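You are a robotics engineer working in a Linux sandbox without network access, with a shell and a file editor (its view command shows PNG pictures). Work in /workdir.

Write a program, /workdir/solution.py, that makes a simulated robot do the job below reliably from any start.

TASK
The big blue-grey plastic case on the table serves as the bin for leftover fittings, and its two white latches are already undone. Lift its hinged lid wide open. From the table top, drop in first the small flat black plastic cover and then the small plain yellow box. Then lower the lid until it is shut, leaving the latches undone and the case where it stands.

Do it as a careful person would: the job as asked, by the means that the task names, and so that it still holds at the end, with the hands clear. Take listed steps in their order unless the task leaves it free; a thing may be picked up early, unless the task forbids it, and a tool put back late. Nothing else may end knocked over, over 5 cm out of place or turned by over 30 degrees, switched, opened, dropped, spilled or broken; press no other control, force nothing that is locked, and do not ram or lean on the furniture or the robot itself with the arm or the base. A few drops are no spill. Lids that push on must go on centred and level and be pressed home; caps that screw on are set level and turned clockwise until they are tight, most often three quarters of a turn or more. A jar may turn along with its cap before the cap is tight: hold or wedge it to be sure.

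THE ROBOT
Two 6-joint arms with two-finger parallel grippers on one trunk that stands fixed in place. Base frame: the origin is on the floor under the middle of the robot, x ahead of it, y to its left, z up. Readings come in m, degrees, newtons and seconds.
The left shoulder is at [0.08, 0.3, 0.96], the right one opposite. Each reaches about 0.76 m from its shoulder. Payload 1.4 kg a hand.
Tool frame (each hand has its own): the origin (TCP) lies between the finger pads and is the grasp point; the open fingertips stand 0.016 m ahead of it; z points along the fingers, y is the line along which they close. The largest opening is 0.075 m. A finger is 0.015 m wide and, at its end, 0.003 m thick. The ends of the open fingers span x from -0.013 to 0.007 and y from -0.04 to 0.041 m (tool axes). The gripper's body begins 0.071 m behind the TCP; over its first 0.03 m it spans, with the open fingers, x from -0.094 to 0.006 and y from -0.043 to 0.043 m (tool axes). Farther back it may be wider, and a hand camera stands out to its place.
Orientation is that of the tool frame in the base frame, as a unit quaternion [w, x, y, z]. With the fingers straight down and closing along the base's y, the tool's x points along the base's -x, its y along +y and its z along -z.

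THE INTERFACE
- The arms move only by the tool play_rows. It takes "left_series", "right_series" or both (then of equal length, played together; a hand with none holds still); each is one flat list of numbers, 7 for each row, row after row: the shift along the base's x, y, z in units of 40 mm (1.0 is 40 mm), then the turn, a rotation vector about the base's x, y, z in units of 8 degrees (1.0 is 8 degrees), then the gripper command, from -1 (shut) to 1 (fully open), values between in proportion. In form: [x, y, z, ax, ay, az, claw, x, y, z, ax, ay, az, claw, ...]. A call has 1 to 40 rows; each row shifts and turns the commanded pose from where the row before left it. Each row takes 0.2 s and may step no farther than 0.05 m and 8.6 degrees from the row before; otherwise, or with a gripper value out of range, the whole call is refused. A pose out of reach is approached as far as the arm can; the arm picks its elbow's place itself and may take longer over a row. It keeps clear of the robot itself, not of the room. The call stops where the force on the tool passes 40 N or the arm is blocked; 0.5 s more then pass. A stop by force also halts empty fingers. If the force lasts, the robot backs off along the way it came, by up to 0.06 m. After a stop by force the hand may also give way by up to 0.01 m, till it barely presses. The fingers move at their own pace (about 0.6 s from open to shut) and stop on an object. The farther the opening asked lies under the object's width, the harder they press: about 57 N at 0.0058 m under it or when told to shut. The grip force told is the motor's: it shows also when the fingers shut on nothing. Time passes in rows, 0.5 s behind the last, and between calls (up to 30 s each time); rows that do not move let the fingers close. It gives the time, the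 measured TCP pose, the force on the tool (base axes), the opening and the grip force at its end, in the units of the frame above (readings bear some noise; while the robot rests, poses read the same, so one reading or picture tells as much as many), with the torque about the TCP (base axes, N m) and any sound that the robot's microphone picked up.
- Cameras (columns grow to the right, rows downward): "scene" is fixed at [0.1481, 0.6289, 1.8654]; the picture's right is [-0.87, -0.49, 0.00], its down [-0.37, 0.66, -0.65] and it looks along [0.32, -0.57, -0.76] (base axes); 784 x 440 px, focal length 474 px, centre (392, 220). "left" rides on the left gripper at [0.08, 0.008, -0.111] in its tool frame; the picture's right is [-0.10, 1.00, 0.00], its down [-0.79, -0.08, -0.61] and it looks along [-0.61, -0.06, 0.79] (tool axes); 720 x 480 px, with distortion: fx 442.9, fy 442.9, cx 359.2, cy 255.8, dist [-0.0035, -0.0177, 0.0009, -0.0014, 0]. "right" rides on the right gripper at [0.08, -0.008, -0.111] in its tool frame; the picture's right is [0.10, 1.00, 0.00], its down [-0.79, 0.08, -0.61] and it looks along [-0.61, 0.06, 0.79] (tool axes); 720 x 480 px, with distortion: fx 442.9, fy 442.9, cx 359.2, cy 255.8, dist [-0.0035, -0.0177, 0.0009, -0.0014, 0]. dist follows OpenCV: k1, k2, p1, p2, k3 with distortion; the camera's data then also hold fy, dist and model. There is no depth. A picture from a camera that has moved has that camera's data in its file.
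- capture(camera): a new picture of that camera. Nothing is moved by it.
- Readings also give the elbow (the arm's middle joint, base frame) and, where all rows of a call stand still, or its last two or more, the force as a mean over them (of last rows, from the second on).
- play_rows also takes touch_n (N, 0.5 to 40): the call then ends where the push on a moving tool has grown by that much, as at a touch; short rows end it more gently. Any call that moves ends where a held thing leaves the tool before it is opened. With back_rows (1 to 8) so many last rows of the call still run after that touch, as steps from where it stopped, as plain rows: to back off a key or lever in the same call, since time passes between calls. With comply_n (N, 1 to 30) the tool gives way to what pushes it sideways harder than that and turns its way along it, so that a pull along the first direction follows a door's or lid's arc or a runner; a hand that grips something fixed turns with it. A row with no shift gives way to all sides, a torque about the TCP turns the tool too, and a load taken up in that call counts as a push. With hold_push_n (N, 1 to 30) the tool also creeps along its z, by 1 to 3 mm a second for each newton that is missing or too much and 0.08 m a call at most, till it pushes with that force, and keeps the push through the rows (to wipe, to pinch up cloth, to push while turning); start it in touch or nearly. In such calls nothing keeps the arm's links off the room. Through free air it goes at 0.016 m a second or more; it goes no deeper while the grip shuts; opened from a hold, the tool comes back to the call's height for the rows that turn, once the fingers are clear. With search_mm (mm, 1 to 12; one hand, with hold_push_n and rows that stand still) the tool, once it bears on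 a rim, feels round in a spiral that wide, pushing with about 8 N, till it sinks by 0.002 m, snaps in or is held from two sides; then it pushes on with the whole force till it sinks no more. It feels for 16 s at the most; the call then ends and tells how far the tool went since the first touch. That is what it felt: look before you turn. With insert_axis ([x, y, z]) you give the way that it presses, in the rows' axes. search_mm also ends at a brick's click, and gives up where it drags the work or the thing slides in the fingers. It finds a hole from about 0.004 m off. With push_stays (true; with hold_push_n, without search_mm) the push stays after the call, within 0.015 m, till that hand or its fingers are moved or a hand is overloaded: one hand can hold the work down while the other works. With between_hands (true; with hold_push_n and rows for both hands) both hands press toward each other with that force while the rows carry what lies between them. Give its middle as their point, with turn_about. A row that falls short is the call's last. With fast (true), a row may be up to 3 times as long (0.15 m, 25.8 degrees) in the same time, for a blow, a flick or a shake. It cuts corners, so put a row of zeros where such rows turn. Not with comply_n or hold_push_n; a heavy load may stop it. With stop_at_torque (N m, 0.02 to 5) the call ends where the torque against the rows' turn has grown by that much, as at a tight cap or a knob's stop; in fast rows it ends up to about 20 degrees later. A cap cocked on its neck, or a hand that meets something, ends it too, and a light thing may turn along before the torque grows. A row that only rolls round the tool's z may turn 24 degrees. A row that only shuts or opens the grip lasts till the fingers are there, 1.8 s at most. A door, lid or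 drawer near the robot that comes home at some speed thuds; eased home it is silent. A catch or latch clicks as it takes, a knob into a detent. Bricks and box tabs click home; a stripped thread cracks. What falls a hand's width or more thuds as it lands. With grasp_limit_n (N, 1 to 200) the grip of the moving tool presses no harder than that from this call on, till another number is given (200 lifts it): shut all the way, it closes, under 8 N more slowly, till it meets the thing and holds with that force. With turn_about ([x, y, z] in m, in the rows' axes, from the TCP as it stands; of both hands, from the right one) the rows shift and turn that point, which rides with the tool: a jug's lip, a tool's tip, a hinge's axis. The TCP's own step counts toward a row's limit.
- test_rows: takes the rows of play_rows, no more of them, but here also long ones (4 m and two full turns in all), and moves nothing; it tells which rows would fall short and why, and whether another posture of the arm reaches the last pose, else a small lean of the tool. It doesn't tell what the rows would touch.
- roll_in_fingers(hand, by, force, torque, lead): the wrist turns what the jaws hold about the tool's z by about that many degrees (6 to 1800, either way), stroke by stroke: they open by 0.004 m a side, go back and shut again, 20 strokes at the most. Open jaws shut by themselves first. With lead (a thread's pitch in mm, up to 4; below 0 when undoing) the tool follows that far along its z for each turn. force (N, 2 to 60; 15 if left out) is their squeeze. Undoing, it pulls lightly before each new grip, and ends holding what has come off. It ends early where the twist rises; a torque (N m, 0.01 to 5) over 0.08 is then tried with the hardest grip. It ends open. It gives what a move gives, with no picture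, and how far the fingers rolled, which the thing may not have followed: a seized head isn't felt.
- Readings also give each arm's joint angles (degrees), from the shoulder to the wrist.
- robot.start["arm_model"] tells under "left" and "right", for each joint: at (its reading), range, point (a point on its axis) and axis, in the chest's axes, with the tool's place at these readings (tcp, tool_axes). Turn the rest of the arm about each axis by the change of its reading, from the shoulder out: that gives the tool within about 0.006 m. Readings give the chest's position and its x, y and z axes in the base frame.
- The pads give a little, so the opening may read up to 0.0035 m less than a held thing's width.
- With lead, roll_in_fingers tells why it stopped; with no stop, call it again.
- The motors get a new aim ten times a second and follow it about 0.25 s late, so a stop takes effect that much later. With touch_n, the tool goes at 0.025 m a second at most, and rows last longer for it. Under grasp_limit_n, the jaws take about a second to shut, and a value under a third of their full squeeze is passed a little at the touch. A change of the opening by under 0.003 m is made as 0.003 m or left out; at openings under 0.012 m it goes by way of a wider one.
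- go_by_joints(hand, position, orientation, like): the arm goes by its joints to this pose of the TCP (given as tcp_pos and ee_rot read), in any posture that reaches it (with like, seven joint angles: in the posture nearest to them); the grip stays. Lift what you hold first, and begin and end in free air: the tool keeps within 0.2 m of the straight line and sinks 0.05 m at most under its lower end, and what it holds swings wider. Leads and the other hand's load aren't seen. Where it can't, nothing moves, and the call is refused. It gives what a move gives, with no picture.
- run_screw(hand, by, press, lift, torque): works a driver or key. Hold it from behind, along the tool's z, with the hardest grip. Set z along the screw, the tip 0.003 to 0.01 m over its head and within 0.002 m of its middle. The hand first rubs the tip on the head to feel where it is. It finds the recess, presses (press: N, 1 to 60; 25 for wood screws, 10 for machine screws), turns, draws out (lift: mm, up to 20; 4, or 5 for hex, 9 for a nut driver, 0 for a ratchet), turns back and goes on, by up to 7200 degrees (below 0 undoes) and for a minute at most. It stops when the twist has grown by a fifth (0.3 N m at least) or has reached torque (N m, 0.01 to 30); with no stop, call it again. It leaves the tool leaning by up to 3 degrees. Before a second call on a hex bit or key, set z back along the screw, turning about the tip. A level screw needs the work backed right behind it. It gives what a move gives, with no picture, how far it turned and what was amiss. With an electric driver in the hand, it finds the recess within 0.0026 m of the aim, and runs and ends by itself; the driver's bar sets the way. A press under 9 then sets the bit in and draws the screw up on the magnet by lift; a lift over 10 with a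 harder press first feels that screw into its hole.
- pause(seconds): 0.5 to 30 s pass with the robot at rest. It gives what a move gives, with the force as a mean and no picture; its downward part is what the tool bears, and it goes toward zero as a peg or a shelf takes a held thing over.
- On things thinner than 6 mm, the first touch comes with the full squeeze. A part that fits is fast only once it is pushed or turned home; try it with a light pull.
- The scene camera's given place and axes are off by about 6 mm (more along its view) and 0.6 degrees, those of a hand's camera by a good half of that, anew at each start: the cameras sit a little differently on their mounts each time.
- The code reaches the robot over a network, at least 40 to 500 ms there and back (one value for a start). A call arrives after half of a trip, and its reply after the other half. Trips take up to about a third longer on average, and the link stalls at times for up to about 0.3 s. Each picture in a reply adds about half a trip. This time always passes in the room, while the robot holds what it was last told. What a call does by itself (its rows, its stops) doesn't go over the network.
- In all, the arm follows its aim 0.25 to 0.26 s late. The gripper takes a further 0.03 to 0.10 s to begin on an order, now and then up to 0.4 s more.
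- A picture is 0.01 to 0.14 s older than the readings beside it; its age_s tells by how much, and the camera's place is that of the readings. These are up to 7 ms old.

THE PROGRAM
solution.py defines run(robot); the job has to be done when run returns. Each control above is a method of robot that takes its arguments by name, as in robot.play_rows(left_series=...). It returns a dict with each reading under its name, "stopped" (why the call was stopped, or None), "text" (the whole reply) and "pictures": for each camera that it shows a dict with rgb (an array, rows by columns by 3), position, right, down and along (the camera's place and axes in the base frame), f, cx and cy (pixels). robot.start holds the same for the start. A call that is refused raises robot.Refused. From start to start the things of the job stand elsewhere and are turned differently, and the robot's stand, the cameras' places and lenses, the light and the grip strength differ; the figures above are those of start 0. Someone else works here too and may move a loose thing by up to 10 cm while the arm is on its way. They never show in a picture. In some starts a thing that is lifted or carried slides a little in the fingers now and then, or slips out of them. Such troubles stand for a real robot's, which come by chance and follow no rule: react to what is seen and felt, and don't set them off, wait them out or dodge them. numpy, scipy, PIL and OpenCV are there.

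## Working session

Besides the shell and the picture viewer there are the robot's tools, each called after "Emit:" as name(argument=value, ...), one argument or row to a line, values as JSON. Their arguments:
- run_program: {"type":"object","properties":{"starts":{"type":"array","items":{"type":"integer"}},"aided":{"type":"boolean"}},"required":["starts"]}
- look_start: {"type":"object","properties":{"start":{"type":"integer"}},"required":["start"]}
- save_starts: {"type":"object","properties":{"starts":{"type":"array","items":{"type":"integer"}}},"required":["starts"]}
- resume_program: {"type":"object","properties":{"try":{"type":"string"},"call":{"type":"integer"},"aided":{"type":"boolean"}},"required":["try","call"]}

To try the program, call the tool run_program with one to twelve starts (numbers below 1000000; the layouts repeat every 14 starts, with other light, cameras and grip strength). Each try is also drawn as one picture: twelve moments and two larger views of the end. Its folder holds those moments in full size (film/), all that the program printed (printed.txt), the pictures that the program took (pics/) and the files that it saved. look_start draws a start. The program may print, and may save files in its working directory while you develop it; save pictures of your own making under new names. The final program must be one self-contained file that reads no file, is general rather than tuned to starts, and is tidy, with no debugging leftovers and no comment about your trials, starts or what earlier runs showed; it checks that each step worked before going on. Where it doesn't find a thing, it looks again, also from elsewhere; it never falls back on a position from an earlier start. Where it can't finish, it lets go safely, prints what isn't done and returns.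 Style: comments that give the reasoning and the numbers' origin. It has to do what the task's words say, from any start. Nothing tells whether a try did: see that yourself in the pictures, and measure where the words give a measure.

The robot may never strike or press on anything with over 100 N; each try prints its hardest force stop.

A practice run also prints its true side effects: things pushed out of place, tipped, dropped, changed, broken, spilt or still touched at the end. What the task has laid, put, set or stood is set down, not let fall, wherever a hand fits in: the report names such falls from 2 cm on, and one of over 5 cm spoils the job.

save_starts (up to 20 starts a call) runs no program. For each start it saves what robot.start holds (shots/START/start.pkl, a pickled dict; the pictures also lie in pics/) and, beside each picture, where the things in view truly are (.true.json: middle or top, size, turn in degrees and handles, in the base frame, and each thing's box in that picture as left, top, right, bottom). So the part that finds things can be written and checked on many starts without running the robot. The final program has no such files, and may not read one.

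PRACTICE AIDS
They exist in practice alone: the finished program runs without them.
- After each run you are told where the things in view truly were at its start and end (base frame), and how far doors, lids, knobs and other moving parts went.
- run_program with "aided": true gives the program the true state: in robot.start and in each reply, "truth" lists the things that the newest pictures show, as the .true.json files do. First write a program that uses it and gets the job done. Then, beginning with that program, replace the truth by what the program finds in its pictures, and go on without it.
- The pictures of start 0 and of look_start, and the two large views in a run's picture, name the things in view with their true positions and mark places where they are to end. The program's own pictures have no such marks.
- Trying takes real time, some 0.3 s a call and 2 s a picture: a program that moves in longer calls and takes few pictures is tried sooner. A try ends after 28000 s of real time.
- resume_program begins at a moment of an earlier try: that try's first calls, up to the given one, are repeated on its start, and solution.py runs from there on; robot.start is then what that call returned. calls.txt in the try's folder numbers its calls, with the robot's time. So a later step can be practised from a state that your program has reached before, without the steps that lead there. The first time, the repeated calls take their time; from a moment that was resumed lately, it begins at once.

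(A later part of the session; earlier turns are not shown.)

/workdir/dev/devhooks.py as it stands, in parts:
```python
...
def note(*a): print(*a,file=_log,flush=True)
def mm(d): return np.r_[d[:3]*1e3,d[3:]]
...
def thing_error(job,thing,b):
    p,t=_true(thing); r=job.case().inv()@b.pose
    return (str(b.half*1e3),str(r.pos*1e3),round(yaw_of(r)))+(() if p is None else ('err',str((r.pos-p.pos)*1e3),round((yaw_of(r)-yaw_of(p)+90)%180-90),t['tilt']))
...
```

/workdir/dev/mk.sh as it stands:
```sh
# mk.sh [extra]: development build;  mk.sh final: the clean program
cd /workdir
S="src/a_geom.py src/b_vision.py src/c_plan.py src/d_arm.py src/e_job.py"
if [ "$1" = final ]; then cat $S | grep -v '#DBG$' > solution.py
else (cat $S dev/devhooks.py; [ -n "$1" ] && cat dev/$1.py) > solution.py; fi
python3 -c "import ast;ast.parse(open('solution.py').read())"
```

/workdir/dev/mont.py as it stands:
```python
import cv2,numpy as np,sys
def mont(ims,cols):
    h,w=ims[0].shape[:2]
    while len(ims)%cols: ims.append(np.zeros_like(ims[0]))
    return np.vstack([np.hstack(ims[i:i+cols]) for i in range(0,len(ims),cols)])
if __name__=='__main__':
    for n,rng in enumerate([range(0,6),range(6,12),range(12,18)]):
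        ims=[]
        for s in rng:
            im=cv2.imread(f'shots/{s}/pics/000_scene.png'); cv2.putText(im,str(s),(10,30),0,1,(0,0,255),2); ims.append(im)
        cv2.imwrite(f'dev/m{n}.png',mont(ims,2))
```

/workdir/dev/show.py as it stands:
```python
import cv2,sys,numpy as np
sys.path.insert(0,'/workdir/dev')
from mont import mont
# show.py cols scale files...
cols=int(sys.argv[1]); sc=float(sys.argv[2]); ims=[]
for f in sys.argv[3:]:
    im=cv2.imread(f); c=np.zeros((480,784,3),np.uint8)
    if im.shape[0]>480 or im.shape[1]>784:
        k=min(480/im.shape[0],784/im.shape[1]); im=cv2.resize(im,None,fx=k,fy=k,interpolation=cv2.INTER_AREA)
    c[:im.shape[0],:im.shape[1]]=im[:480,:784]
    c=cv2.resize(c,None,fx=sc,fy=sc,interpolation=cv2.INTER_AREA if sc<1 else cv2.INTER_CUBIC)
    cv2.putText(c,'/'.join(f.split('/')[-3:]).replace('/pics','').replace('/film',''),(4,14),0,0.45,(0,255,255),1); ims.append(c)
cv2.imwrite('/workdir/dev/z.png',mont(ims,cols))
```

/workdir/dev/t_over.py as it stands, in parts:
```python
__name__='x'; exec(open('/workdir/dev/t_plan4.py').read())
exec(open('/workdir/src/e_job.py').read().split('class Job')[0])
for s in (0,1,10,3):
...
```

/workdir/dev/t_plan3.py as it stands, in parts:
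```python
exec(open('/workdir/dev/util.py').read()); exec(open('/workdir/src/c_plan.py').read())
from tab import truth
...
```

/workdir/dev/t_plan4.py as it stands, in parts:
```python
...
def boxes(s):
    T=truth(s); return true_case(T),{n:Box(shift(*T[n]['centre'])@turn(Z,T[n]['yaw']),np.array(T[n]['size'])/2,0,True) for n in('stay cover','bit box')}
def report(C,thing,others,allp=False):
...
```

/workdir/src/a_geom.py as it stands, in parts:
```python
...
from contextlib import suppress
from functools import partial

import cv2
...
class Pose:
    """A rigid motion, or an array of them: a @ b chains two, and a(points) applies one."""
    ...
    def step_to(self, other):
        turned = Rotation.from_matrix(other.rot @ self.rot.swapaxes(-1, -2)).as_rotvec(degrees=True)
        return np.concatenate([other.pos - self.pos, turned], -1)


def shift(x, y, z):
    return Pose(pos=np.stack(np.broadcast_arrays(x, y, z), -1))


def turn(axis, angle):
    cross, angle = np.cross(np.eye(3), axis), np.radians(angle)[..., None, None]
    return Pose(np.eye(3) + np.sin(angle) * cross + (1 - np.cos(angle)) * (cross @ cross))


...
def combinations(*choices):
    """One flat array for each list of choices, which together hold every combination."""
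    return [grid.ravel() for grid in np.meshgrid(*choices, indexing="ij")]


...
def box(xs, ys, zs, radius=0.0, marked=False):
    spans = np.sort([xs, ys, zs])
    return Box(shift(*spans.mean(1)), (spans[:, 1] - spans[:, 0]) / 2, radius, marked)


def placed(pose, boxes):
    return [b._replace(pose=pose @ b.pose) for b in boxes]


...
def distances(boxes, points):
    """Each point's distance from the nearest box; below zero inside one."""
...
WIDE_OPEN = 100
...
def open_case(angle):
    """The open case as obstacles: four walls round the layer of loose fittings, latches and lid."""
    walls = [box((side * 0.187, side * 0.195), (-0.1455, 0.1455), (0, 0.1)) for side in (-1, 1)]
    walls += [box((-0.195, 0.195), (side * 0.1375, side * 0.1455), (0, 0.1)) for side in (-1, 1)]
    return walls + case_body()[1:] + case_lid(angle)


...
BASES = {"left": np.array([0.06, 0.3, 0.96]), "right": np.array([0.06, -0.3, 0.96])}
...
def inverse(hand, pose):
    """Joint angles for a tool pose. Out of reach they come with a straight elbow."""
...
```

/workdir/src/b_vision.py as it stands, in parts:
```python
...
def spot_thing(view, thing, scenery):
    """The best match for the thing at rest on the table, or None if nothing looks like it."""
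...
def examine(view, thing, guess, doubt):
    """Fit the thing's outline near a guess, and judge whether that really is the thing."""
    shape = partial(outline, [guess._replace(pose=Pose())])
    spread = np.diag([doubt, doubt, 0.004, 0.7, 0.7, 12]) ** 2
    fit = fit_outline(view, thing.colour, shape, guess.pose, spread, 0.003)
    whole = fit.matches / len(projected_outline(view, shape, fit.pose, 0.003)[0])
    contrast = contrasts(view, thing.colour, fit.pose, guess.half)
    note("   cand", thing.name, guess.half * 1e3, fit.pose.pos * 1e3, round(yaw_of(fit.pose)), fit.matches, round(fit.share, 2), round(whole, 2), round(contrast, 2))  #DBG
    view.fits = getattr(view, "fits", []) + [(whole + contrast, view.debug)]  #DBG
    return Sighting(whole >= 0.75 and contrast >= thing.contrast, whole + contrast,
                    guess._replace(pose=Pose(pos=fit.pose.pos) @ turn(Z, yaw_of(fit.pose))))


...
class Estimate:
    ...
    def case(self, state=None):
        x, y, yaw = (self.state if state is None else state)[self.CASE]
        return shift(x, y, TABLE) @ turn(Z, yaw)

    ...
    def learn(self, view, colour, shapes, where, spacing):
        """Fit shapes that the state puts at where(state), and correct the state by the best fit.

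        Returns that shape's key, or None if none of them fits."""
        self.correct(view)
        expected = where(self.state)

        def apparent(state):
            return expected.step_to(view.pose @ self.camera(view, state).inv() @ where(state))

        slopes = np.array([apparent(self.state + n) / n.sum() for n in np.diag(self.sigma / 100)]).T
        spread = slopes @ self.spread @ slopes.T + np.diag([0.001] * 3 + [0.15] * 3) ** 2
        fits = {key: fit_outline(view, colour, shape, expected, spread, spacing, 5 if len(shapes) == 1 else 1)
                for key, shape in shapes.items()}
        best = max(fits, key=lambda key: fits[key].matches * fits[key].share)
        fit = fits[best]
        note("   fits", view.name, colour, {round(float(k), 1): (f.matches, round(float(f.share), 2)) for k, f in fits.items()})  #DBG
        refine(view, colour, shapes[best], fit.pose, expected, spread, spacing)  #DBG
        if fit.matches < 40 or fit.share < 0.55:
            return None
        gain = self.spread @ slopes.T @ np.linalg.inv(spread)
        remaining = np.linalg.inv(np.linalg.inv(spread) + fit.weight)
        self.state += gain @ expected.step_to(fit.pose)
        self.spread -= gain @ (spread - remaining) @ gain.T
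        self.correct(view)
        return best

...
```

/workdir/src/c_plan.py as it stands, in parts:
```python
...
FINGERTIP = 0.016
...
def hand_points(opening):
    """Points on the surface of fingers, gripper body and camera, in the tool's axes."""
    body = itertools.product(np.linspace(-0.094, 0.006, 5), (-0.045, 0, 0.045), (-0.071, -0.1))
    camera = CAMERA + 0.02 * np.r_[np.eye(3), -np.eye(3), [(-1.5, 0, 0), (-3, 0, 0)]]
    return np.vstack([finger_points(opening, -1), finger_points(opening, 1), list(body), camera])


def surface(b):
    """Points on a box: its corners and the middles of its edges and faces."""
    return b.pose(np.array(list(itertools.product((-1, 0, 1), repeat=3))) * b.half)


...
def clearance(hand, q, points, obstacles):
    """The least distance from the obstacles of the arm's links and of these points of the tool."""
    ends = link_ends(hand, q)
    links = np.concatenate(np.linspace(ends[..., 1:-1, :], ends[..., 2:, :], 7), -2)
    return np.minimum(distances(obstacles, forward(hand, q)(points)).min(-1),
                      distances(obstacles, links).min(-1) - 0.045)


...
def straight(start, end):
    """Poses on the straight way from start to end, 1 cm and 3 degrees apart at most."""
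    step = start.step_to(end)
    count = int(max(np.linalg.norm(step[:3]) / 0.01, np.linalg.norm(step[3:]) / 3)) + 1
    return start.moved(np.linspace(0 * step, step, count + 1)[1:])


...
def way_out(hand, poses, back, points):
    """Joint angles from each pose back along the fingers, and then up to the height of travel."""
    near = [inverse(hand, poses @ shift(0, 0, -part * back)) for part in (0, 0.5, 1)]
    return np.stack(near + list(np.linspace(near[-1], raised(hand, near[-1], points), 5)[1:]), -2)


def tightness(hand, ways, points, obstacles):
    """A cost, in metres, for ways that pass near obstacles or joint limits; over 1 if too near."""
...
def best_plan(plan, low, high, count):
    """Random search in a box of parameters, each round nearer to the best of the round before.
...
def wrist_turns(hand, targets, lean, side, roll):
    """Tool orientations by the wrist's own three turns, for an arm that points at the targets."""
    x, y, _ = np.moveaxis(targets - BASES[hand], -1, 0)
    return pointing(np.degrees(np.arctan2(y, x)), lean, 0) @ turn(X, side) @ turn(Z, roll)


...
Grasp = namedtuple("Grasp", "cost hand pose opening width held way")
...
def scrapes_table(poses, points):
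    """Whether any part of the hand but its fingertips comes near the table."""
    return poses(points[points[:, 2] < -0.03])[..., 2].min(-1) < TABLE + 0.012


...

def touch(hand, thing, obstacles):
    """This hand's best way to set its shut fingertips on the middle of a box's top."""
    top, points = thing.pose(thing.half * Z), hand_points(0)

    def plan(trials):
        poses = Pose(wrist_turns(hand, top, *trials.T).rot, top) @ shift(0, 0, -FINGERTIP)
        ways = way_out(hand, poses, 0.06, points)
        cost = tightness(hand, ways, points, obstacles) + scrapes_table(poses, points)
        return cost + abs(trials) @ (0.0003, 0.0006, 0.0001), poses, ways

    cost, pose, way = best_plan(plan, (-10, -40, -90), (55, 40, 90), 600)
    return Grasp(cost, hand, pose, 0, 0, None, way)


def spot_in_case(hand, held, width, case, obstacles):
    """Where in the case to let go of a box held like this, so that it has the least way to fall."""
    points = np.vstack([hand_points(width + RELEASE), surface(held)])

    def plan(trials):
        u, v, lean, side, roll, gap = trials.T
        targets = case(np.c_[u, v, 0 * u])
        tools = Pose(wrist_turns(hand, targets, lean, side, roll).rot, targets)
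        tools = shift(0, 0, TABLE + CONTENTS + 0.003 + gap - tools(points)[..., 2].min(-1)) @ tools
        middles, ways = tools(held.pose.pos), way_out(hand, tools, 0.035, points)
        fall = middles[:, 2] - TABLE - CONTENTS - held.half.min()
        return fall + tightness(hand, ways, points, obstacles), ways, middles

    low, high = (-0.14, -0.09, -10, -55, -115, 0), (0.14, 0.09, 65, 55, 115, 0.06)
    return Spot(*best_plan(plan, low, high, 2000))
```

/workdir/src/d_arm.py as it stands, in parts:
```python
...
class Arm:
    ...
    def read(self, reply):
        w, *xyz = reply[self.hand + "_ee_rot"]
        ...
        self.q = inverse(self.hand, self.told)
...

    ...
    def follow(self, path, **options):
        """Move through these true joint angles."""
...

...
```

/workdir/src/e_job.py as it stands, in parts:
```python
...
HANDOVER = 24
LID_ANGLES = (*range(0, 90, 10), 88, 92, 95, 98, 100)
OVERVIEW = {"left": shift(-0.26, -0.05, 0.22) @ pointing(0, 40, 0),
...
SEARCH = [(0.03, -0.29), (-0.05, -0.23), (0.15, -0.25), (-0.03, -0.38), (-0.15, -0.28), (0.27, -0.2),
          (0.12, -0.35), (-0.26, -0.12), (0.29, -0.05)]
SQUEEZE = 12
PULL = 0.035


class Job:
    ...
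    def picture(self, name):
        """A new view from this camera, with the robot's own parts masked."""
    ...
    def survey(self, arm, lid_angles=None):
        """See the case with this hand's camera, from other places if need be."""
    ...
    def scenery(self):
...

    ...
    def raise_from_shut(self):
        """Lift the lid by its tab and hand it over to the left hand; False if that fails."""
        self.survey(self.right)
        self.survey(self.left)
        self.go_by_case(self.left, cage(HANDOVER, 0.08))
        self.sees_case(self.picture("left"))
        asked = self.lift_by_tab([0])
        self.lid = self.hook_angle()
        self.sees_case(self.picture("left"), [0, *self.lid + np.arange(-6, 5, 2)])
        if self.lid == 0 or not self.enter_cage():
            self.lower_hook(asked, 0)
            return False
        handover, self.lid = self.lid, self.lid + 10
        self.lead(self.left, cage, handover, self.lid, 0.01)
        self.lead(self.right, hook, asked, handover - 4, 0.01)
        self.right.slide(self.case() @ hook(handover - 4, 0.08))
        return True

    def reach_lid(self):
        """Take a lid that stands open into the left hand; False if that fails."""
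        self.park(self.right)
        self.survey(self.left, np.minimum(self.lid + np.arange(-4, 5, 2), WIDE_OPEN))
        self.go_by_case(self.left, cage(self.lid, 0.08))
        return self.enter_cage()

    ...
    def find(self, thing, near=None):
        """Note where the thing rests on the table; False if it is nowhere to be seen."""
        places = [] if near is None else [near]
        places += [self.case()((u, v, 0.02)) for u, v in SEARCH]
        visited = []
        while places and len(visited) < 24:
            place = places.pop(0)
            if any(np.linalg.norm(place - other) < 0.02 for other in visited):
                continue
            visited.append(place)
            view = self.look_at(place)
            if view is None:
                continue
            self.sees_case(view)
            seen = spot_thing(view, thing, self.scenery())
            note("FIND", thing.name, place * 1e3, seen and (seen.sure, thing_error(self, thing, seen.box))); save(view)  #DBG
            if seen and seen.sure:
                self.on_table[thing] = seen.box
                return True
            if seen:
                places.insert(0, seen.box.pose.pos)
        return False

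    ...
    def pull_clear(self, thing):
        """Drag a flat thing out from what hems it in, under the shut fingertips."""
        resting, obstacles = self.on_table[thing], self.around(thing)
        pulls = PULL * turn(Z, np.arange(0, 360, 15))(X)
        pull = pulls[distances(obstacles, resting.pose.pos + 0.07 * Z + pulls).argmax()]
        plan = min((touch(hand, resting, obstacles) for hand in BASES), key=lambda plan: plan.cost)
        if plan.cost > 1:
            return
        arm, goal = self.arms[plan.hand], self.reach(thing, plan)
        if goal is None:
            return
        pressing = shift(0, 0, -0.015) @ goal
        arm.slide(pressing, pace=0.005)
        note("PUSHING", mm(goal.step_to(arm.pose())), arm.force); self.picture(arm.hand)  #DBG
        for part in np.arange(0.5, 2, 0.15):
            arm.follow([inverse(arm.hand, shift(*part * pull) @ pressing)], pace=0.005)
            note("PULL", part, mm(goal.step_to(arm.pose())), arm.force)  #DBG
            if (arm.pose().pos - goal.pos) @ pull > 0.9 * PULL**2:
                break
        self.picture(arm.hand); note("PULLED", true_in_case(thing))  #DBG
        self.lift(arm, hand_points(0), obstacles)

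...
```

```bash
cd /workdir; for s in 5 10; do echo "== $s"; grep -v "   cand\|   plan\|   fits\|   settle" runs/009_start$s/log.txt | sed 's/np.True_/T/;s/np.False_/F/' | cut -c1-170; done
```

```text
== 5
LOOK 1 scene seen 0 true -0.0 False
LOOK 2 right seen 0 true -0.0 [-1.1  8.4 -5.6 -1.8  2.1  0.5]
LOOK 3 left seen 0 true -0.0 [-15.3   5.7  -6.2  -0.2   1.5  -1. ]
LOOK 4 left seen 0 true -0.0 [ 1.3  0.7 -0.6 -0.2  0.  -0.2]
LOOK 5 right seen 0 true -0.0 [-2.   6.   1.4 -0.4  1.1  0. ]
LOOK 6 right seen 0 true -0.0 [-0.5  1.  -0.5 -0.1  0.1 -0. ]
lead right hook -2.1 5.9 [  0.3  -2.2 -29.2  -1.7   4.3  -0.7] [-1.3 -0.5 -6.7] hook 0.3
lead right hook 5.9 13.9 [ -1.4  -5.4 -32.3  -2.1   5.4  -0.4] [-3.4 -3.2 -5.9] hook 7.5
lead right hook 13.9 21.9 [ -0.9  -4.5 -20.9  -1.7   3.2  -0.1] [-3.6 -2.5 -3.7] hook 17.7
lead right hook 21.9 28.2 [ -1.8  -5.2 -17.3  -1.9   2.6   0.1] [-6.8 -4.1 -5. ] hook 24.6
LOOK 7 left seen 24.59042621802662 true 24.2 [-0.2  0.1 -0.3  0.1 -0.  -0.1]
CAGE 0.0267 [0.2 0.7 0.1]
lead left cage 24.6 34.6 [ -3.9  -7.3 -24.    2.    3.3  -2.2] [-2.3 -1.7 -5.2] hook 24.7
lead right hook 28.2 20.6 [ 2.4  2.  -4.5 -0.5  0.6 -0.1] [5.  2.  2.1] hook 20.0
lead left cage 34.6 99 [-2.3 -3.7 -1.1  0.   0.1 -0.5] [-4.  -3.4 -3.8] hook 20.7
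LOOK 8 scene seen 95 true 96.9 False
LOOK 9 right seen 95 true 96.9 [ 2.9  1.6  0.1  0.2 -0.1  0.1]
FIND yellow box [ 448.6 -154.5  900. ] (T, ('[21. 15. 39.]', '[ -55.2 -226.6   38. ]', -153, 'err', '[-1.7  0.6 -1. ]', -3, 0))
LOOK 10 right seen 95 true 96.9 [-0.3  1.2  0.   0.1 -0.   0.2]
FIND black cover [ 446.  -154.6  900. ] (T, ('[40. 20.  8.]', '[ 122.9 -247.3    7.4]', 179, 'err', '[ 1.1 -2.4 -0.6]', -1, 0))
PRE True [-3.5 -0.4  1.   0.   0.  -0.1] ('[40. 20.  8.]', '[ 120.1 -249.4    8.4]', 179, 'err', '[-1.7 -4.4  0.4]', -1, 0)
PUSHING [ 1.7 -1.1  1.3  0.2 -1.1 -0.2] [7.4 1.9 7.6]
PULL 0.5 [ 1.1 -4.   1.3  2.4 -3.   0.3] [5.5 2.5 4.5]
PULL 0.65 [-0.2 -8.   1.4  2.6 -3.3  0.3] [-3.3  0.3  2.9]
PULL 0.8 [-0.7 -9.8  1.4  2.6 -3.5  0.4] [5.4 2.1 5.4]
PULL 0.9500000000000001 [ -3.4 -16.6   1.6   2.4  -3.6   0.3] [7.9 3.5 4.7]
PULL 1.1 [ -5.1 -21.    1.5   2.2  -3.6   0.2] [6.6 3.1 4.9]
PULL 1.25 [ -7.8 -26.6   1.5   2.2  -3.6   0.1] [6.  2.8 5. ]
PULL 1.4000000000000001 [-10.2 -30.6   1.3   2.2  -3.7   0.1] [3.1 1.9 4. ]
PULLED ('[ 125.3 -272.9    8. ]', -1, 0, [0.88, 0.896])
LOOK 14 right seen None true 96.9 [0. 0. 0. 0. 0. 0.]
FIND black cover [ 547.6 -164.3  887.4] (False, ('[40. 20.  8.]', '[ 123.9 -277.6    9.5]', 179, 'err', '[-1.4 -4.6  1.5]', 0, 0))
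LOOK 15 right seen None true 96.9 [0. 0. 0. 0. 0. 0.]
FIND black cover [ 533.2 -191.   889.5] (False, ('[40. 20.  8.]', '[ 123.6 -277.3    8.5]', 179, 'err', '[-1.6 -4.4  0.5]', 0, 0))
LOOK 16 right seen 95 true 96.9 [ 0.3  0.6  1.2  0.3 -0.1  0. ]
FIND black cover [ 445.8 -154.7  900. ] (T, ('[40. 20.  8.]', '[ 125.9 -276.     9.9]', 179, 'err', '[ 0.6 -3.1  1.9]', 0, 0))
PRE True [-2.1  2.5 -0.1  0.   0.  -0.2] ('[40. 20.  8.]', '[ 122.8 -274.9    9.7]', 179, 'err', '[-2.4 -2.   1.7]', 0, 0)
GRIP 0.0398 0.039999999999999994 [-4.6 -1.7  0.1]
PUT [-75.6  39.6  58.4] [ 0.1 -1.2  5.1  0.2 -0.1  0.5] 0.0394 [-4.8 -5.3 -1.8] ('[-67.9  41.6  52. ]', -179, 48, [0.908, 0.957])
LIES ('[-70.5  48.2  21. ]', -173, 11, [0.885, 0.917]) None
LOOK 20 right seen 95 true 96.9 [ 2.2 -2.7  0.4 -0.2  0.   0.3]
FIND yellow box [403.9 -57.1 918. ] (T, ('[21. 15. 39.]', '[ -54.8 -228.1   38.8]', -150, 'err', '[-1.3 -0.9 -0.2]', 0, 0))
PRE True [-1.2 -0.3  2.3  0.   0.   0.2] ('[21. 15. 39.]', '[ -55.7 -229.    41.1]', -150, 'err', '[-2.2 -1.8  2.1]', 0, 0)
GRIP 0.0418 0.04200000000000001 [-1.1 -0.1  0.3]
PUT [67.8 64.1 62. ] [-1.7 -2.1 -3.6 -0.8  0.6 -0. ] 0.0418 [-6.9 -5.3 -1. ] ('[74.4 81.1 47. ]', 66, 61, [0.888, 0.965])
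LIES ('[56.7 55.8 20. ]', 160, 90, [0.885, 0.915]) None
LOOK 24 right seen 95 true 96.9 [ 0.7  0.4 -0.6 -0.2  0.1 -0.2]
LOOK 25 left seen 91 true 96.9 [ 0.3  0.5 -1.8  0.1  0.2 -0.3]
CAGE 0.0241 [ 0.3 -0.1  1.4]
lead left cage 91 24 [-1.4 -1.7 -6.5  0.6  1.8 -0.7] [1.  1.2 2.3] hook 4.0
LOOK 26 right seen 17 true 17.2 [ 5.1  1.3 -3.1 -0.2  0.   1. ]
LOOK 27 right seen 17 true 17.1 [ 0.2  1.1 -0.9 -0.2  0.   0. ]
lead right hook 14.9 22.9 [ -1.2  -5.7 -17.7  -1.7   2.8  -0.6] [-4.7 -3.1 -3.8] hook 19.2
lead right hook 22.9 27.7 [ -1.2  -5.4 -16.5  -1.8   2.3  -0.4] [-4.5 -4.5 -4.9] hook 24.2
lead right hook 27.7 6 [ 1.1  0.1 -2.5 -0.5  0.9 -0.7] [0.4 2.  0.9] hook 5.6
lead right hook 6 -2.1 [ 1.7  1.1  6.3  0.1 -0.5 -0.4] [0.6 0.5 3.1] hook -0.8
LOOK 28 scene seen 0 true -0.0 False
LOOK 29 right seen 0 true -0.0 [-2.  -2.1  2.1  0.4 -0.3 -0.6]
== 10
LOOK 1 scene seen 0 true -0.0 False
LOOK 2 right seen 0 true -0.0 [-9.2 17.3 -2.5 -0.1  3.  -3.7]
LOOK 3 left seen 0 true -0.0 [-15.4   8.5   2.7   0.2  -0.9   1.4]
LOOK 4 left seen 0 true -0.0 [-1.2 -2.4  0.8 -0.8 -0.5 -0.8]
LOOK 5 right seen 0 true -0.0 [-1.5  3.1 -0.8 -0.6  1.1  0.2]
LOOK 6 right seen 0 true -0.0 [-0.2  0.7 -0.2 -0.1  0.1  0.1]
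lead right hook -2.1 5.9 [ -1.3  -2.5 -30.3  -2.3   3.5  -0.3] [ 4.2  2.  -5.3] hook 0.0
lead right hook 5.9 13.9 [ -1.8  -6.1 -43.9  -4.1   5.8  -0.1] [ 0.2 -2.8 -4.8] hook 5.2
lead right hook 13.9 21.9 [ -2.   -5.8 -22.4  -2.5   2.9   0.2] [-5.5 -5.  -4.3] hook 17.3
lead right hook 21.9 28.6 [ -2.3  -6.4 -18.   -2.6   2.6   0.2] [-6.4 -6.6 -5.1] hook 24.7
LOOK 7 left seen 24.71980701259343 true 24.5 [-0.1 -0.2 -0.4  0.  -0.2 -0.1]
CAGE 0.0265 [-1.5  0.   0.8]
lead left cage 24.7 34.7 [ -4.6  -6.1 -17.9   0.2   2.7  -1.8] [-3.6 -3.3 -4.8] hook 24.8
lead right hook 28.6 20.7 [ 0.5  1.7 -7.  -0.9  0.7 -0. ] [4.3 5.  1.8] hook 19.6
lead left cage 34.7 99 [-1.5 -3.7  2.   0.5 -0.5 -0.6] [-5.8 -7.6 -6. ] hook 20.6
LOOK 8 scene seen 100 true 97.3 False
LOOK 9 right seen 100 true 97.3 [ 4.1  0.8  1.4  0.3 -0.2  0. ]
FIND yellow box [457.9 -56.1 900. ] None
LOOK 10 left seen None true 97.3 [0. 0. 0. 0. 0. 0.]
FIND yellow box [419.   36.1 900. ] (T, ('[21. 15. 39.]', '[ -48.7 -229.5   37.8]', 31, 'err', '[ 4.9 -2.3 -1.2]', 1, 0))
LOOK 11 right seen 100 true 97.3 [ 0.3  0.4  0.4  0.1 -0.1  0.1]
FIND black cover [456.1 -55.1 900. ] (T, ('[40. 20.  8.]', '[  59.6 -291.4    9.2]', 174, 'err', '[-4.3 -2.7  1.2]', 0, 0))
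PRE True [ 7.5 -6.8  3.3  0.   0.   0.3] ('[40. 20.  8.]', '[  69.6 -293.5   12.5]', 175, 'err', '[ 5.7 -4.7  4.5]', 1, 0)
GRIP 0.0405 0.039999999999999994 [ 2.  -3.2  3.7]
PUT [-55.9  44.3  39.4] [-1.8 -1.4  3.  -0.1 -0.4  0.2] 0.0394 [-2.2 -1.   0.6] ('[-57.1  40.9  36. ]', -130, 1, [0.908, 0.925])
LIES ('[-54.   41.6  29. ]', -130, 6, [0.897, 0.921]) None
LOOK 15 right seen 100 true 97.3 [-0.3  2.  -2.4 -0.1  0.2  0.1]
FIND yellow box [419.   36.9 917.8] (T, ('[21. 15. 39.]', '[ -55.8 -227.8   38.1]', 30, 'err', '[-2.3 -0.6 -0.9]', 0, 0))
PRE True [ 3.3 -4.6  3.3  0.   0.  -0.5] ('[21. 15. 39.]', '[ -50.6 -230.1   41.4]', 30, 'err', '[ 3.  -2.9  2.4]', 0, 0)
GRIP 0.0425 0.04200000000000001 [0.1 0.9 1.8]
PUT [110.7 -22.   54.9] [-3.1  2.7 -5.5  0.4  0.8  0.1] 0.0425 [-6.9 -0.6  0.3] ('[108.1 -17.3  49. ]', -25, 67, [0.894, 0.964])
LIES ('[157.7 -29.1  44. ]', -14, 0, [0.885, 0.963]) None
LOOK 19 right seen 100 true 97.6 [ 0.3  0.5  0.  -0.1 -0.1  0.1]
LOOK 20 left seen 100 true 97.6 [ 2.3  2.4 -3.1 -0.3  0.3 -0.5]
CAGE 0.0241 [-0.7  0.2 -0.2]
lead left cage 100 24 [-1.2  0.4 -2.2 -0.5  0.8 -0.7] [-2.3  0.9  3. ] hook 3.6
LOOK 21 right seen 18 true 17.8 [ 0.1 -1.1 -1.  -0.  -0.2  0.3]
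LOOK 22 right seen 18 true 17.7 [-0.6 -0.2  0.  -0.1  0.1  0.3]
lead right hook 15.9 23.8 [ -2.   -7.2 -22.2  -2.5   3.3   0. ] [-4.8 -5.3 -5.1] hook 19.2
lead right hook 23.8 28.7 [ -2.1  -7.2 -18.7  -2.5   3.    0.2] [-10.3  -8.5  -7.5] hook 24.6
lead right hook 28.7 6 [ -0.1  -1.6 -10.7  -1.3   1.7  -0.3] [2.5 2.4 0.1] hook 3.9
lead right hook 6 -2.1 [-0.7 -1.   7.2  0.1 -0.5 -0. ] [0.2 1.2 2.7] hook -0.7
LOOK 23 scene seen 0 true -0.0 False
LOOK 24 right seen 0 true -0.0 [ 1.6 -1.3  1.2  0.3 -0.1 -0.2]
```

View /workdir/runs/009_start5/film.png

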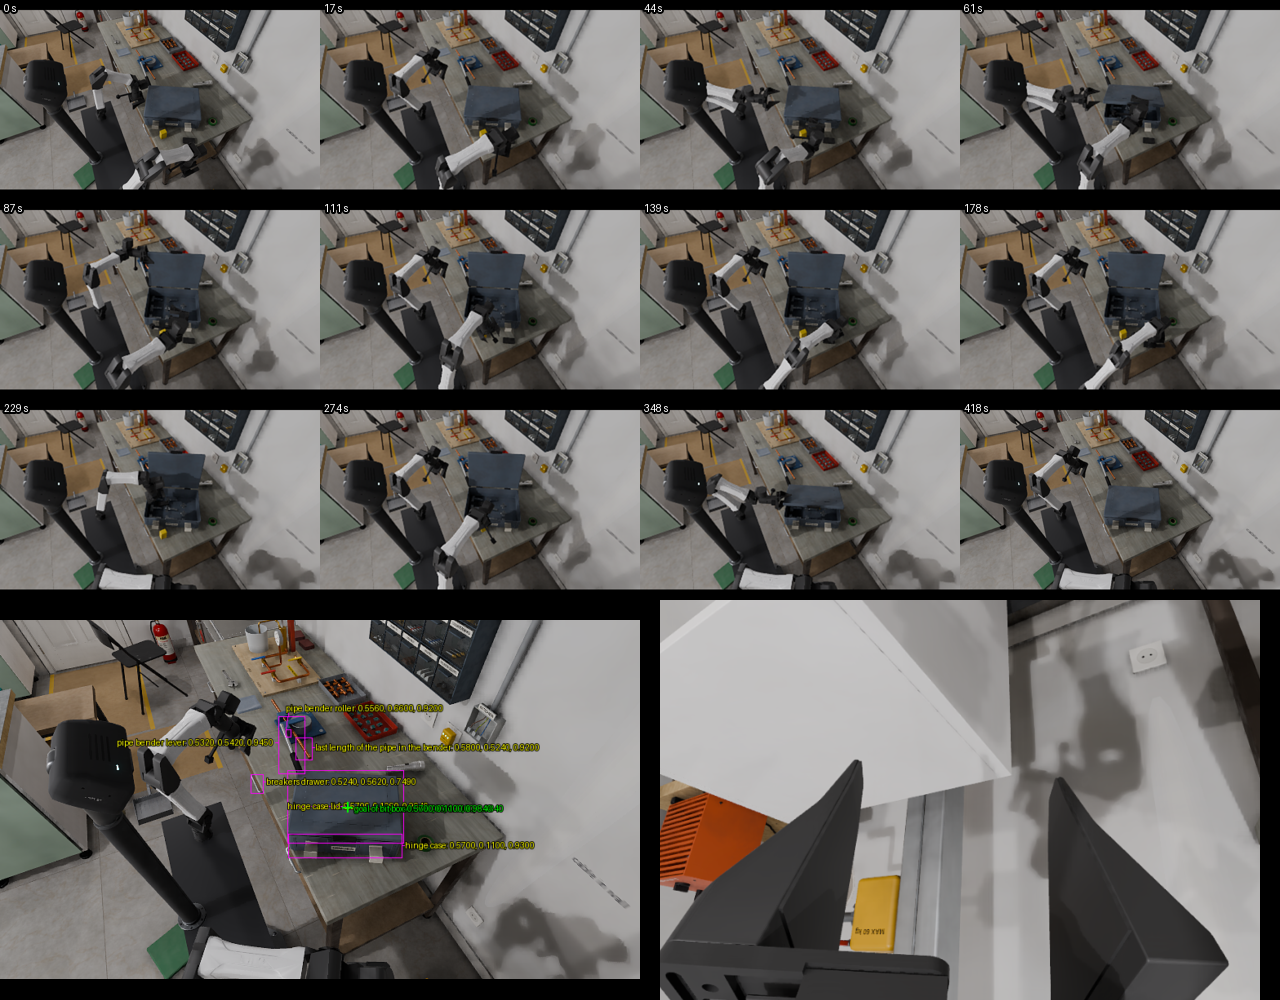

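```bash
cd /workdir; grep -h "cand" runs/009_start5/log.txt runs/009_start10/log.txt | cut -c1-120; grep -h "fits scene\|91.0" runs/009_start*/log.txt | cut -c1-330; python3 dev/show.py 3 0.8 runs/009_start5/v{11t,13,14t,15t,25,27}.jpg runs/009_start10/v{09,12t,16t}.jpg
```

```text
   cand yellow box [39. 21. 15.] [403.7 -33.7 893.8] 90 62 0.68 0.66 0.59
   cand yellow box [21. 15. 39.] [403.9 -57.1 918. ] 177 84 0.93 0.89 0.73
   cand yellow box [39. 15. 21.] [403.5 -37.2 902.6] 100 36 0.38 0.38 0.55
   cand yellow box [39. 21. 15.] [401.9 -74.2 896.1] 77 23 0.32 0.24 0.22
   cand yellow box [21. 15. 39.] [403.2 -89.6 918.8] 73 31 0.4 0.33 0.26
   cand black cover [40. 20.  8.] [ 547.6 -164.3  887.4] 149 74 0.97 0.97 0.99
   cand black cover [40.  8. 20.] [ 538.7 -173.2  899.5] 149 40 0.53 0.53 0.75
   cand black cover [40. 20.  8.] [474.5 -12.6 888.9] 1 43 0.57 0.57 0.57
   cand black cover [40.  8. 20.] [471.3 -22.9 898.7] 180 48 0.63 0.63 0.65
   cand black cover [40. 20.  8.] [ 280.4 -171.8  888.2] 138 34 0.67 0.45 0.59
   cand black cover [40. 20.  8.] [ 544.1 -164.6  888.4] 149 76 1.0 1.0 0.91
   cand black cover [40. 20.  8.] [ 533.2 -191.   889.5] 149 56 0.74 0.74 0.8
   cand black cover [40.  8. 20.] [ 539.9 -179.4  902.3] 150 41 0.54 0.54 0.72
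   cand black cover [40. 20.  8.] [ 700.8 -120.8  887. ] 0 45 0.59 0.59 0.54
   cand black cover [40.  8. 20.] [ 424.2 -235.5  899.5] 0 35 0.46 0.46 0.43
   cand black cover [40. 20.  8.] [711.4  -7.9 889.1] 19 28 0.47 0.37 0.51
   cand black cover [40. 20.  8.] [ 533.2 -190.6  888.5] 149 54 0.71 0.71 0.81
   cand black cover [40.  8. 20.] [ 539.2 -179.9  900.6] 151 41 0.54 0.54 0.65
   cand black cover [40. 20.  8.] [ 540.8 -266.1  885.1] -1 21 0.28 0.28 0.4
   cand black cover [40. 20.  8.] [ 508.  -192.5  889.5] 58 25 0.33 0.33 0.61
   cand black cover [40.  8. 20.] [ 540.1 -265.3  899.9] 155 24 0.32 0.32 0.53
   cand black cover [40. 20.  8.] [ 535.4 -190.8  889.9] 149 59 0.78 0.78 0.86
   cand black cover [40.  8. 20.] [ 533.3 -183.2  900.7] 148 37 0.52 0.49 0.61
   cand black cover [40. 20.  8.] [717.7  14.6 887.7] 150 31 0.41 0.41 0.52
   cand black cover [40.  8. 20.] [705.5   6.8 900.5] 150 38 0.5 0.5 0.54
   cand black cover [40.  8. 20.] [ 687.8 -111.3  898.5] 17 44 0.58 0.58 0.53
   cand black cover [40. 20.  8.] [ 533.4 -188.3  889.7] 149 73 0.96 0.96 0.92
   cand yellow box [21. 15. 39.] [401.7 -58.2 918.8] 179 94 1.0 1.0 0.8
   cand yellow box [39. 21. 15.] [405.3 -35.8 896. ] 84 38 0.4 0.4 0.51
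   cand yellow box [39. 15. 21.] [386.4 -54.3 900.4] 168 31 0.33 0.33 0.39
   cand yellow box [21. 15. 39.] [400.5 -58.6 921.1] 179 93 0.99 0.99 0.96
   cand yellow box [21. 15. 39.] [419.   36.9 917.8] 0 80 0.85 0.85 0.82
   cand yellow box [39. 21. 15.] [428.9  29.3 893.5] -1 45 0.48 0.48 0.7
   cand yellow box [39. 15. 21.] [435.4  35.5 900.3] -2 53 0.56 0.56 0.64
   cand yellow box [39. 21. 15.] [467.9  28.1 893.6] -2 34 0.36 0.36 0.42
   cand yellow box [39. 15. 21.] [466.9  33.2 900.9] 6 23 0.24 0.24 0.4
   cand black cover [40. 20.  8.] [480.6 -71.3 889.2] 144 62 0.82 0.82 1.0
   cand black cover [40.  8. 20.] [472.6 -79.3 898.7] 144 41 0.54 0.54 0.69
   cand black cover [40.  8. 20.] [ 356.3 -161.5  899.6] -1 31 0.41 0.41 0.44
   cand black cover [40.  8. 20.] [581.1  44.  903.4] 149 37 0.49 0.49 0.37
   cand black cover [40. 20.  8.] [ 364.1 -173.9  886.4] 179 38 0.5 0.5 0.37
   cand black cover [40. 20.  8.] [488.1 -78.1 892.5] 144 65 0.86 0.86 0.82
   cand yellow box [39. 21. 15.] [424.8  47.4 892.6] 6 38 0.4 0.4 0.39
   cand yellow box [21. 15. 39.] [412.9  41.8 918.1] 0 79 0.84 0.84 0.38
   cand yellow box [39. 15. 21.] [429.6  43.4 901.2] 4 44 0.47 0.47 0.3
   cand yellow box [21. 15. 39.] [416.2  37.1 921.4] -1 85 0.9 0.9 0.96
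   fits scene blue {0.0: (102, 1.0)}
   fits scene blue {0.0: (60, 0.61), 10.0: (66, 0.61), 20.0: (74, 0.64), 30.0: (71, 0.57), 40.0: (93, 0.69), 50.0: (117, 0.72), 60.0: (119, 0.75), 70.0: (122, 0.77), 80.0: (124, 0.8), 88.0: (126, 0.82), 92.0: (131, 0.85), 95.0: (145, 0.95), 98.0: (148, 0.97), 100.0: (149, 0.97)}
   fits scene blue {0.0: (96, 0.99), 10.0: (82, 0.76), 20.0: (67, 0.58), 30.0: (69, 0.56), 40.0: (59, 0.44), 50.0: (60, 0.37), 60.0: (62, 0.39), 70.0: (63, 0.4), 80.0: (65, 0.42), 88.0: (65, 0.42), 92.0: (70, 0.46), 95.0: (70, 0.46), 98.0: (67, 0.44), 100.0: (68, 0.44)}
   fits scene blue {0.0: (83, 1.0)}
   fits scene blue {0.0: (45, 0.53), 10.0: (43, 0.48), 20.0: (49, 0.5), 30.0: (60, 0.58), 40.0: (66, 0.59), 50.0: (97, 0.66), 60.0: (106, 0.76), 70.0: (106, 0.76), 80.0: (104, 0.76), 88.0: (107, 0.78), 92.0: (112, 0.82), 95.0: (132, 0.98), 98.0: (132, 0.98), 100.0: (118, 0.87)}
   fits left blue {91.0: (155, 0.87), 93.0: (155, 0.87), 95.0: (155, 0.87), 97.0: (154, 0.87), 99.0: (155, 0.87)}
   fits scene blue {0.0: (84, 0.99), 10.0: (65, 0.73), 20.0: (60, 0.61), 30.0: (52, 0.5), 40.0: (56, 0.5), 50.0: (59, 0.4), 60.0: (74, 0.53), 70.0: (67, 0.48), 80.0: (62, 0.45), 88.0: (61, 0.45), 92.0: (60, 0.44), 95.0: (58, 0.43), 98.0: (60, 0.44), 100.0: (60, 0.44)}
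```

View /workdir/dev/z.png

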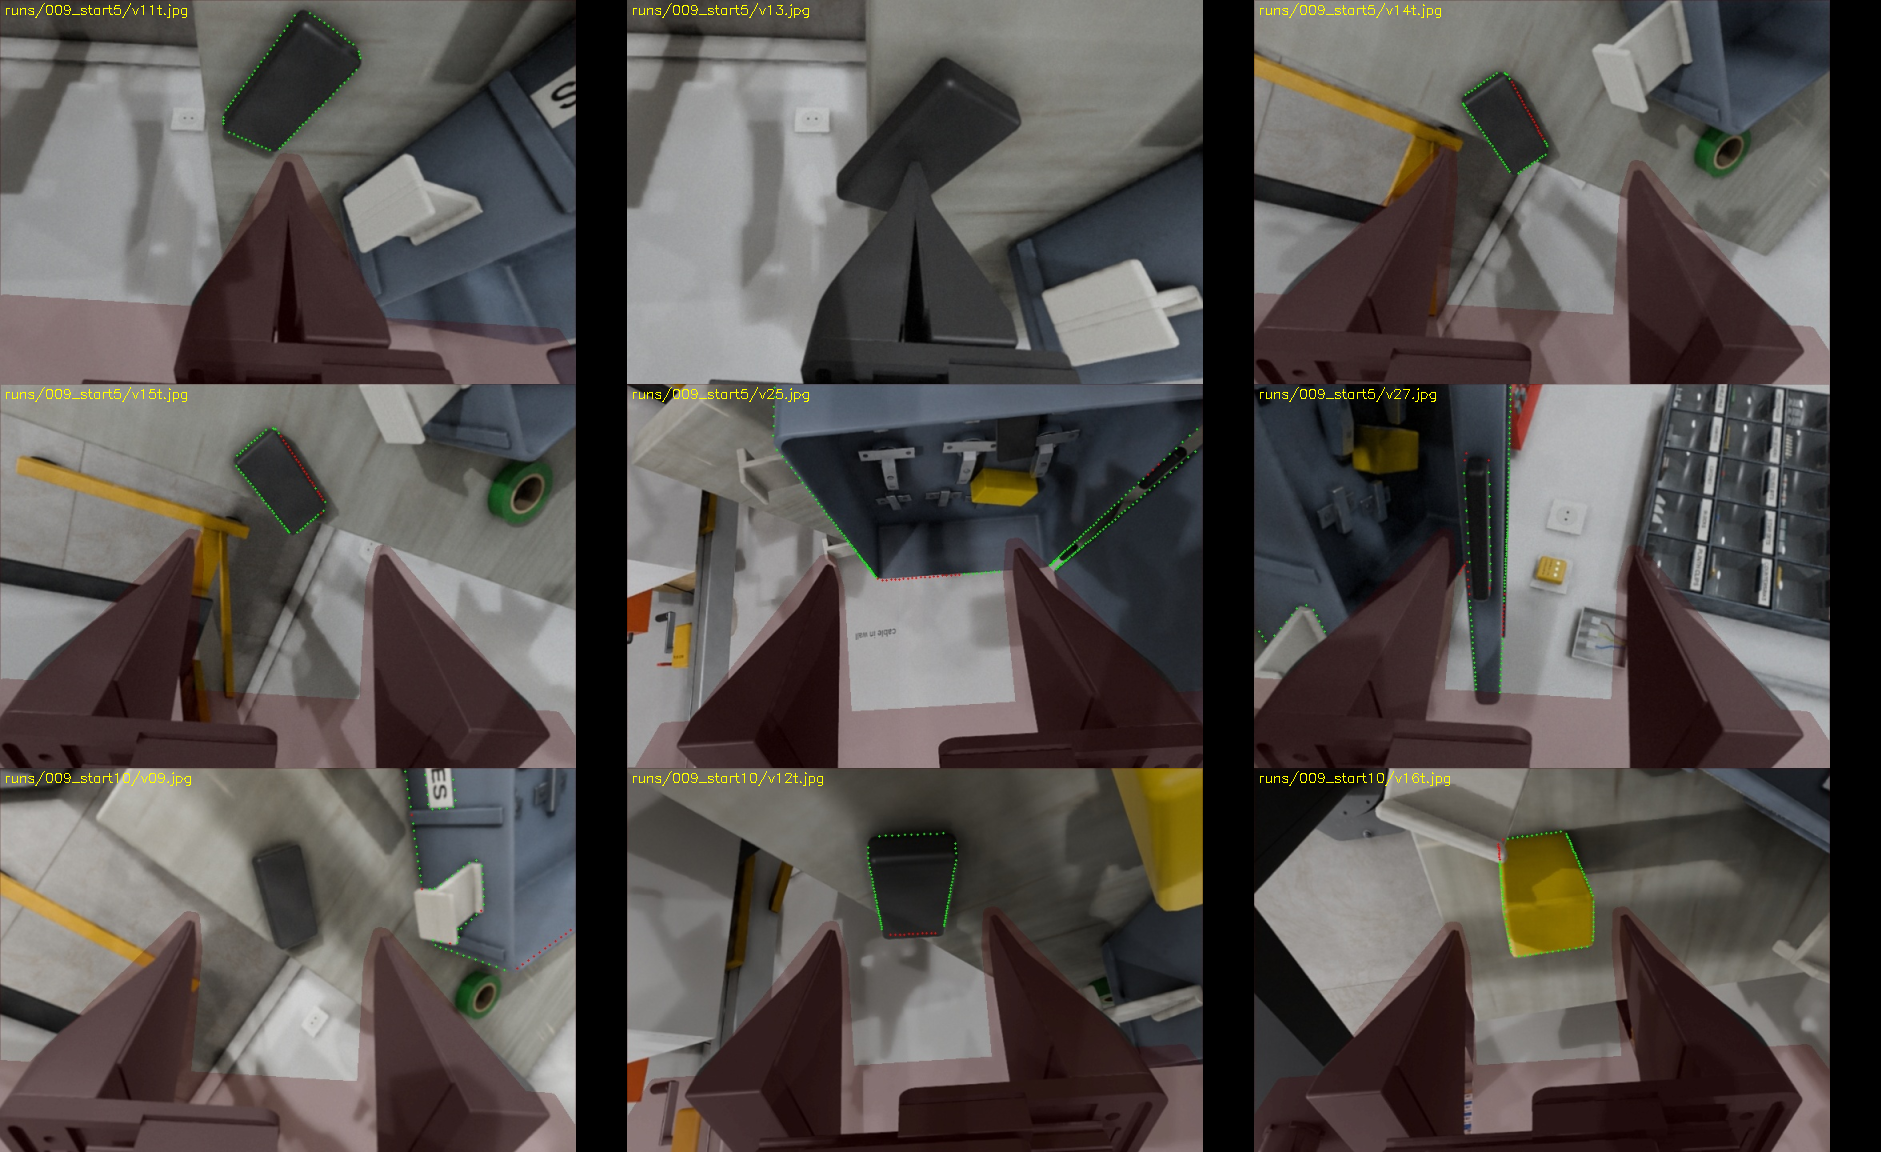

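```bash
cd /workdir; python3 - <<'EOF'
p='/workdir/src/c_plan.py'; s=open(p).read()
a=s.index('def touch('); b=s.index('def spot_in_case')
s=s[:a]+'''def best_pull(thing, on_table, obstacles):
    """The short shift along the table that leaves the most room for a hand over the thing.

    The table's edges run along the base's axes, so the rectangle round the middles of what
    stands on it is table for certain; the thing's middle stays in that."""
    heading, length = combinations(range(0, 360, 15), (0.035, 0.07))
    pulls = length[:, None] * turn(Z, heading)(X)
    ends = thing.pose.pos + pulls
    safe = (abs(ends - np.clip(ends, np.min(on_table, 0), np.max(on_table, 0)))[:, :2] < 0.003).all(1)
    safe &= distances(obstacles, surface(thing) + pulls[:, None]).min(1) > 0.005
    return pulls[np.where(safe, distances(obstacles, ends + 0.07 * Z), -1).argmax()] if safe.any() else None


def touch(hand, thing, pull, obstacles):
    """This hand's best way to set its shut fingertips on a box's top and draw it along."""
    top, points = thing.pose(thing.half * Z), hand_points(0)

    def plan(trials):
        poses = Pose(wrist_turns(hand, top, *trials.T).rot, top) @ shift(0, 0, -FINGERTIP)
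        ways = [way_out(hand, shift(*part * pull) @ poses, 0.06, points) for part in (0, 0.5, 1)]
        cost = tightness(hand, np.concatenate(ways, 1), points, obstacles) + scrapes_table(poses, points)
        return cost + abs(trials) @ (0.0003, 0.0006, 0.0001), poses, ways[0]

    cost, pose, way = best_plan(plan, (-10, -40, -90), (55, 40, 90), 400)
    return Grasp(cost, hand, pose, 0, 0, None, way)


'''+s[b:]
open(p,'w').write(s)
p='/workdir/src/e_job.py'; s=open(p).read()
a=s.index('        pulls = PULL *'); b=s.index('        if plan.cost > 1:')
s=s[:a]+'''        pull = best_pull(resting, [self.case().pos] + [b.pose.pos for b in self.on_table.values()], obstacles)
        if pull is None:
            return
        plan = min((touch(hand, resting, pull, obstacles) for hand in BASES), key=lambda plan: plan.cost)
'''+s[b:]
a=s.index('        for part in np.arange(0.5, 2'); b=s.index('        self.picture(arm.hand); note("PULLED"')
s=s[:a]+'''        arm.follow(inverse(arm.hand, straight(pressing, shift(*pull) @ pressing)), pace=0.005)
        note("PULL", pull * 1e3, mm(goal.step_to(arm.pose())), arm.force)  #DBG
'''+s[b:]
s=s.replace('PULL = 0.035\n','')
s=s.replace('LID_ANGLES = (*range(0, 90, 10), 88, 92, 95, 98, 100)','LID_ANGLES = (*range(0, 90, 10), *range(88, 101, 2))')
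s=s.replace('self.survey(self.left, np.minimum(self.lid + np.arange(-4, 5, 2), WIDE_OPEN))','self.survey(self.left)\n        self.lid = min(self.lid, WIDE_OPEN - 3)')
s=s.replace('''        places = [] if near is None else [near]
        places += [self.case()((u, v, 0.02)) for u, v in SEARCH]
''','''        places = [self.case()((u, v, 0.02)) for u, v in SEARCH]
        if near is None:
            glimpse = spot_thing(self.picture("scene"), thing, self.scenery())
            near = glimpse and glimpse.box.pose.pos
            note("GLIMPSE", thing.name, glimpse and (glimpse.sure, thing_error(self, thing, glimpse.box)))  #DBG
        if near is not None:
            places.insert(0, near)
''')
open(p,'w').write(s)
p='/workdir/src/b_vision.py'; s=open(p).read()
s=s.replace('''        best = max(fits, key=lambda key: fits[key].matches * fits[key].share)
''','''        scores = {key: fit.matches * fit.share for key, fit in fits.items()}
        best = median_low(key for key in scores if scores[key] >= 0.96 * max(scores.values()))
''')
s=s.replace('whole >= 0.75 and','whole >= 0.7 and')
open(p,'w').write(s)
p='/workdir/src/a_geom.py'; s=open(p).read()
s=s.replace('from functools import partial','from functools import partial\nfrom statistics import median_low')
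open(p,'w').write(s)
EOF
cat > dev/t_plan6.py <<'EOF'
__name__='x'; exec(open('/workdir/dev/t_plan4.py').read())
C,B=boxes(5); thing=B['stay cover']; obs=placed(C,open_case(98))+[B['bit box']]
pull=best_pull(thing,[C.pos]+[b.pose.pos for b in B.values()],obs); print(pull*1e3)
for hand in BASES:
    g=touch(hand,thing,pull,obs); print(hand,g.cost,g.way[0],np.degrees(np.arccos(-g.pose.rot[2,2])),clearance(hand,g.way,hand_points(0),obs).min())
for k in (.7,.85,1):
    print(k); report(C,thing._replace(pose=shift(*pull*k)@thing.pose),[B['bit box']],True)
EOF
python3 dev/t_plan6.py; bash dev/mk.sh
cat > dev/lg.sh <<'EOF'
# lg.sh run: short log
for d in /workdir/runs/$1*; do echo "== $(basename $d)"; grep -v "   cand\|   plan\|   fits\|   settle\|^lead\|^[a-z]*_[a-z_ ]*:\|^chest" $d/log.txt | sed "s/np.True_/T/;s/np.False_/F/;s/'//g;s/  */ /g;s/\[ /[/g" | awk '/^LOOK/{printf "L%s%s:%.4s/%s ",$2,substr($3,1,1),$5,$7; l=1; next} {if(l)print ""; l=0; print substr($0,1,150)} END{print ""}'; cat $d/printed.txt; done
EOF
```

```text
[-70.   0.   0.]
left 0.03642522045968022 [-53.   65.7  26.9  42.1  24.2  82.8] 50.00503563181551 0.02249955457619081
right 0.007845133325597147 [13.7 48.  38.6 74.4  1.1 16.6] 19.082417898526458 0.02246952349410395
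0.7
    left cost 35 3 w 40 twist 0 lean 46 at [-9.6 -0.9 10.1] free 15 drop at [ 24.  -34.5  36.4] 3 1.8 s
    right cost 25 20 w 40 twist 0 lean 6 at [-3.6 -0.6 13.2] free 17 drop at [-16.1  24.8  52.7] 3 1.8 s
    right cost 44 21 w 40 twist 0 lean 16 at [ 1.  -0.2 12. ] free 11 drop at [-44.9  51.7  53.8] 3 1.8 s
0.85
    left cost 31 3 w 40 twist 0 lean 44 at [-7.2 -0.5 10.6] free 16 drop at [ 50.5 -31.9  36.5] 3 1.7 s
    right cost 14 22 w 40 twist 0 lean 21 at [-5.8 -0.3 12.9] free 22 drop at [-56.3  59.5  54.6] 3 1.7 s
    right cost 41 22 w 40 twist 0 lean 8 at [ 8.9 -0.3 11.3] free 16 drop at [-8.9 33.  54.6] 3 1.7 s
1
    right cost 4 21 w 40 twist 0 lean 9 at [-3.9  0.  10.9] free 22 drop at [-46.2  60.6  54.5] 3 1.6 s
    left cost 26 4 w 40 twist 0 lean 42 at [-7.3  0.  10.9] free 16 drop at [39.2 68.1 36.7] 3 1.6 s
    right cost 54 20 w 40 twist 0 lean 11 at [23.3 -0.3 11.5] free 14 drop at [-16.8  43.9  53.3] 3 1.6 s
```

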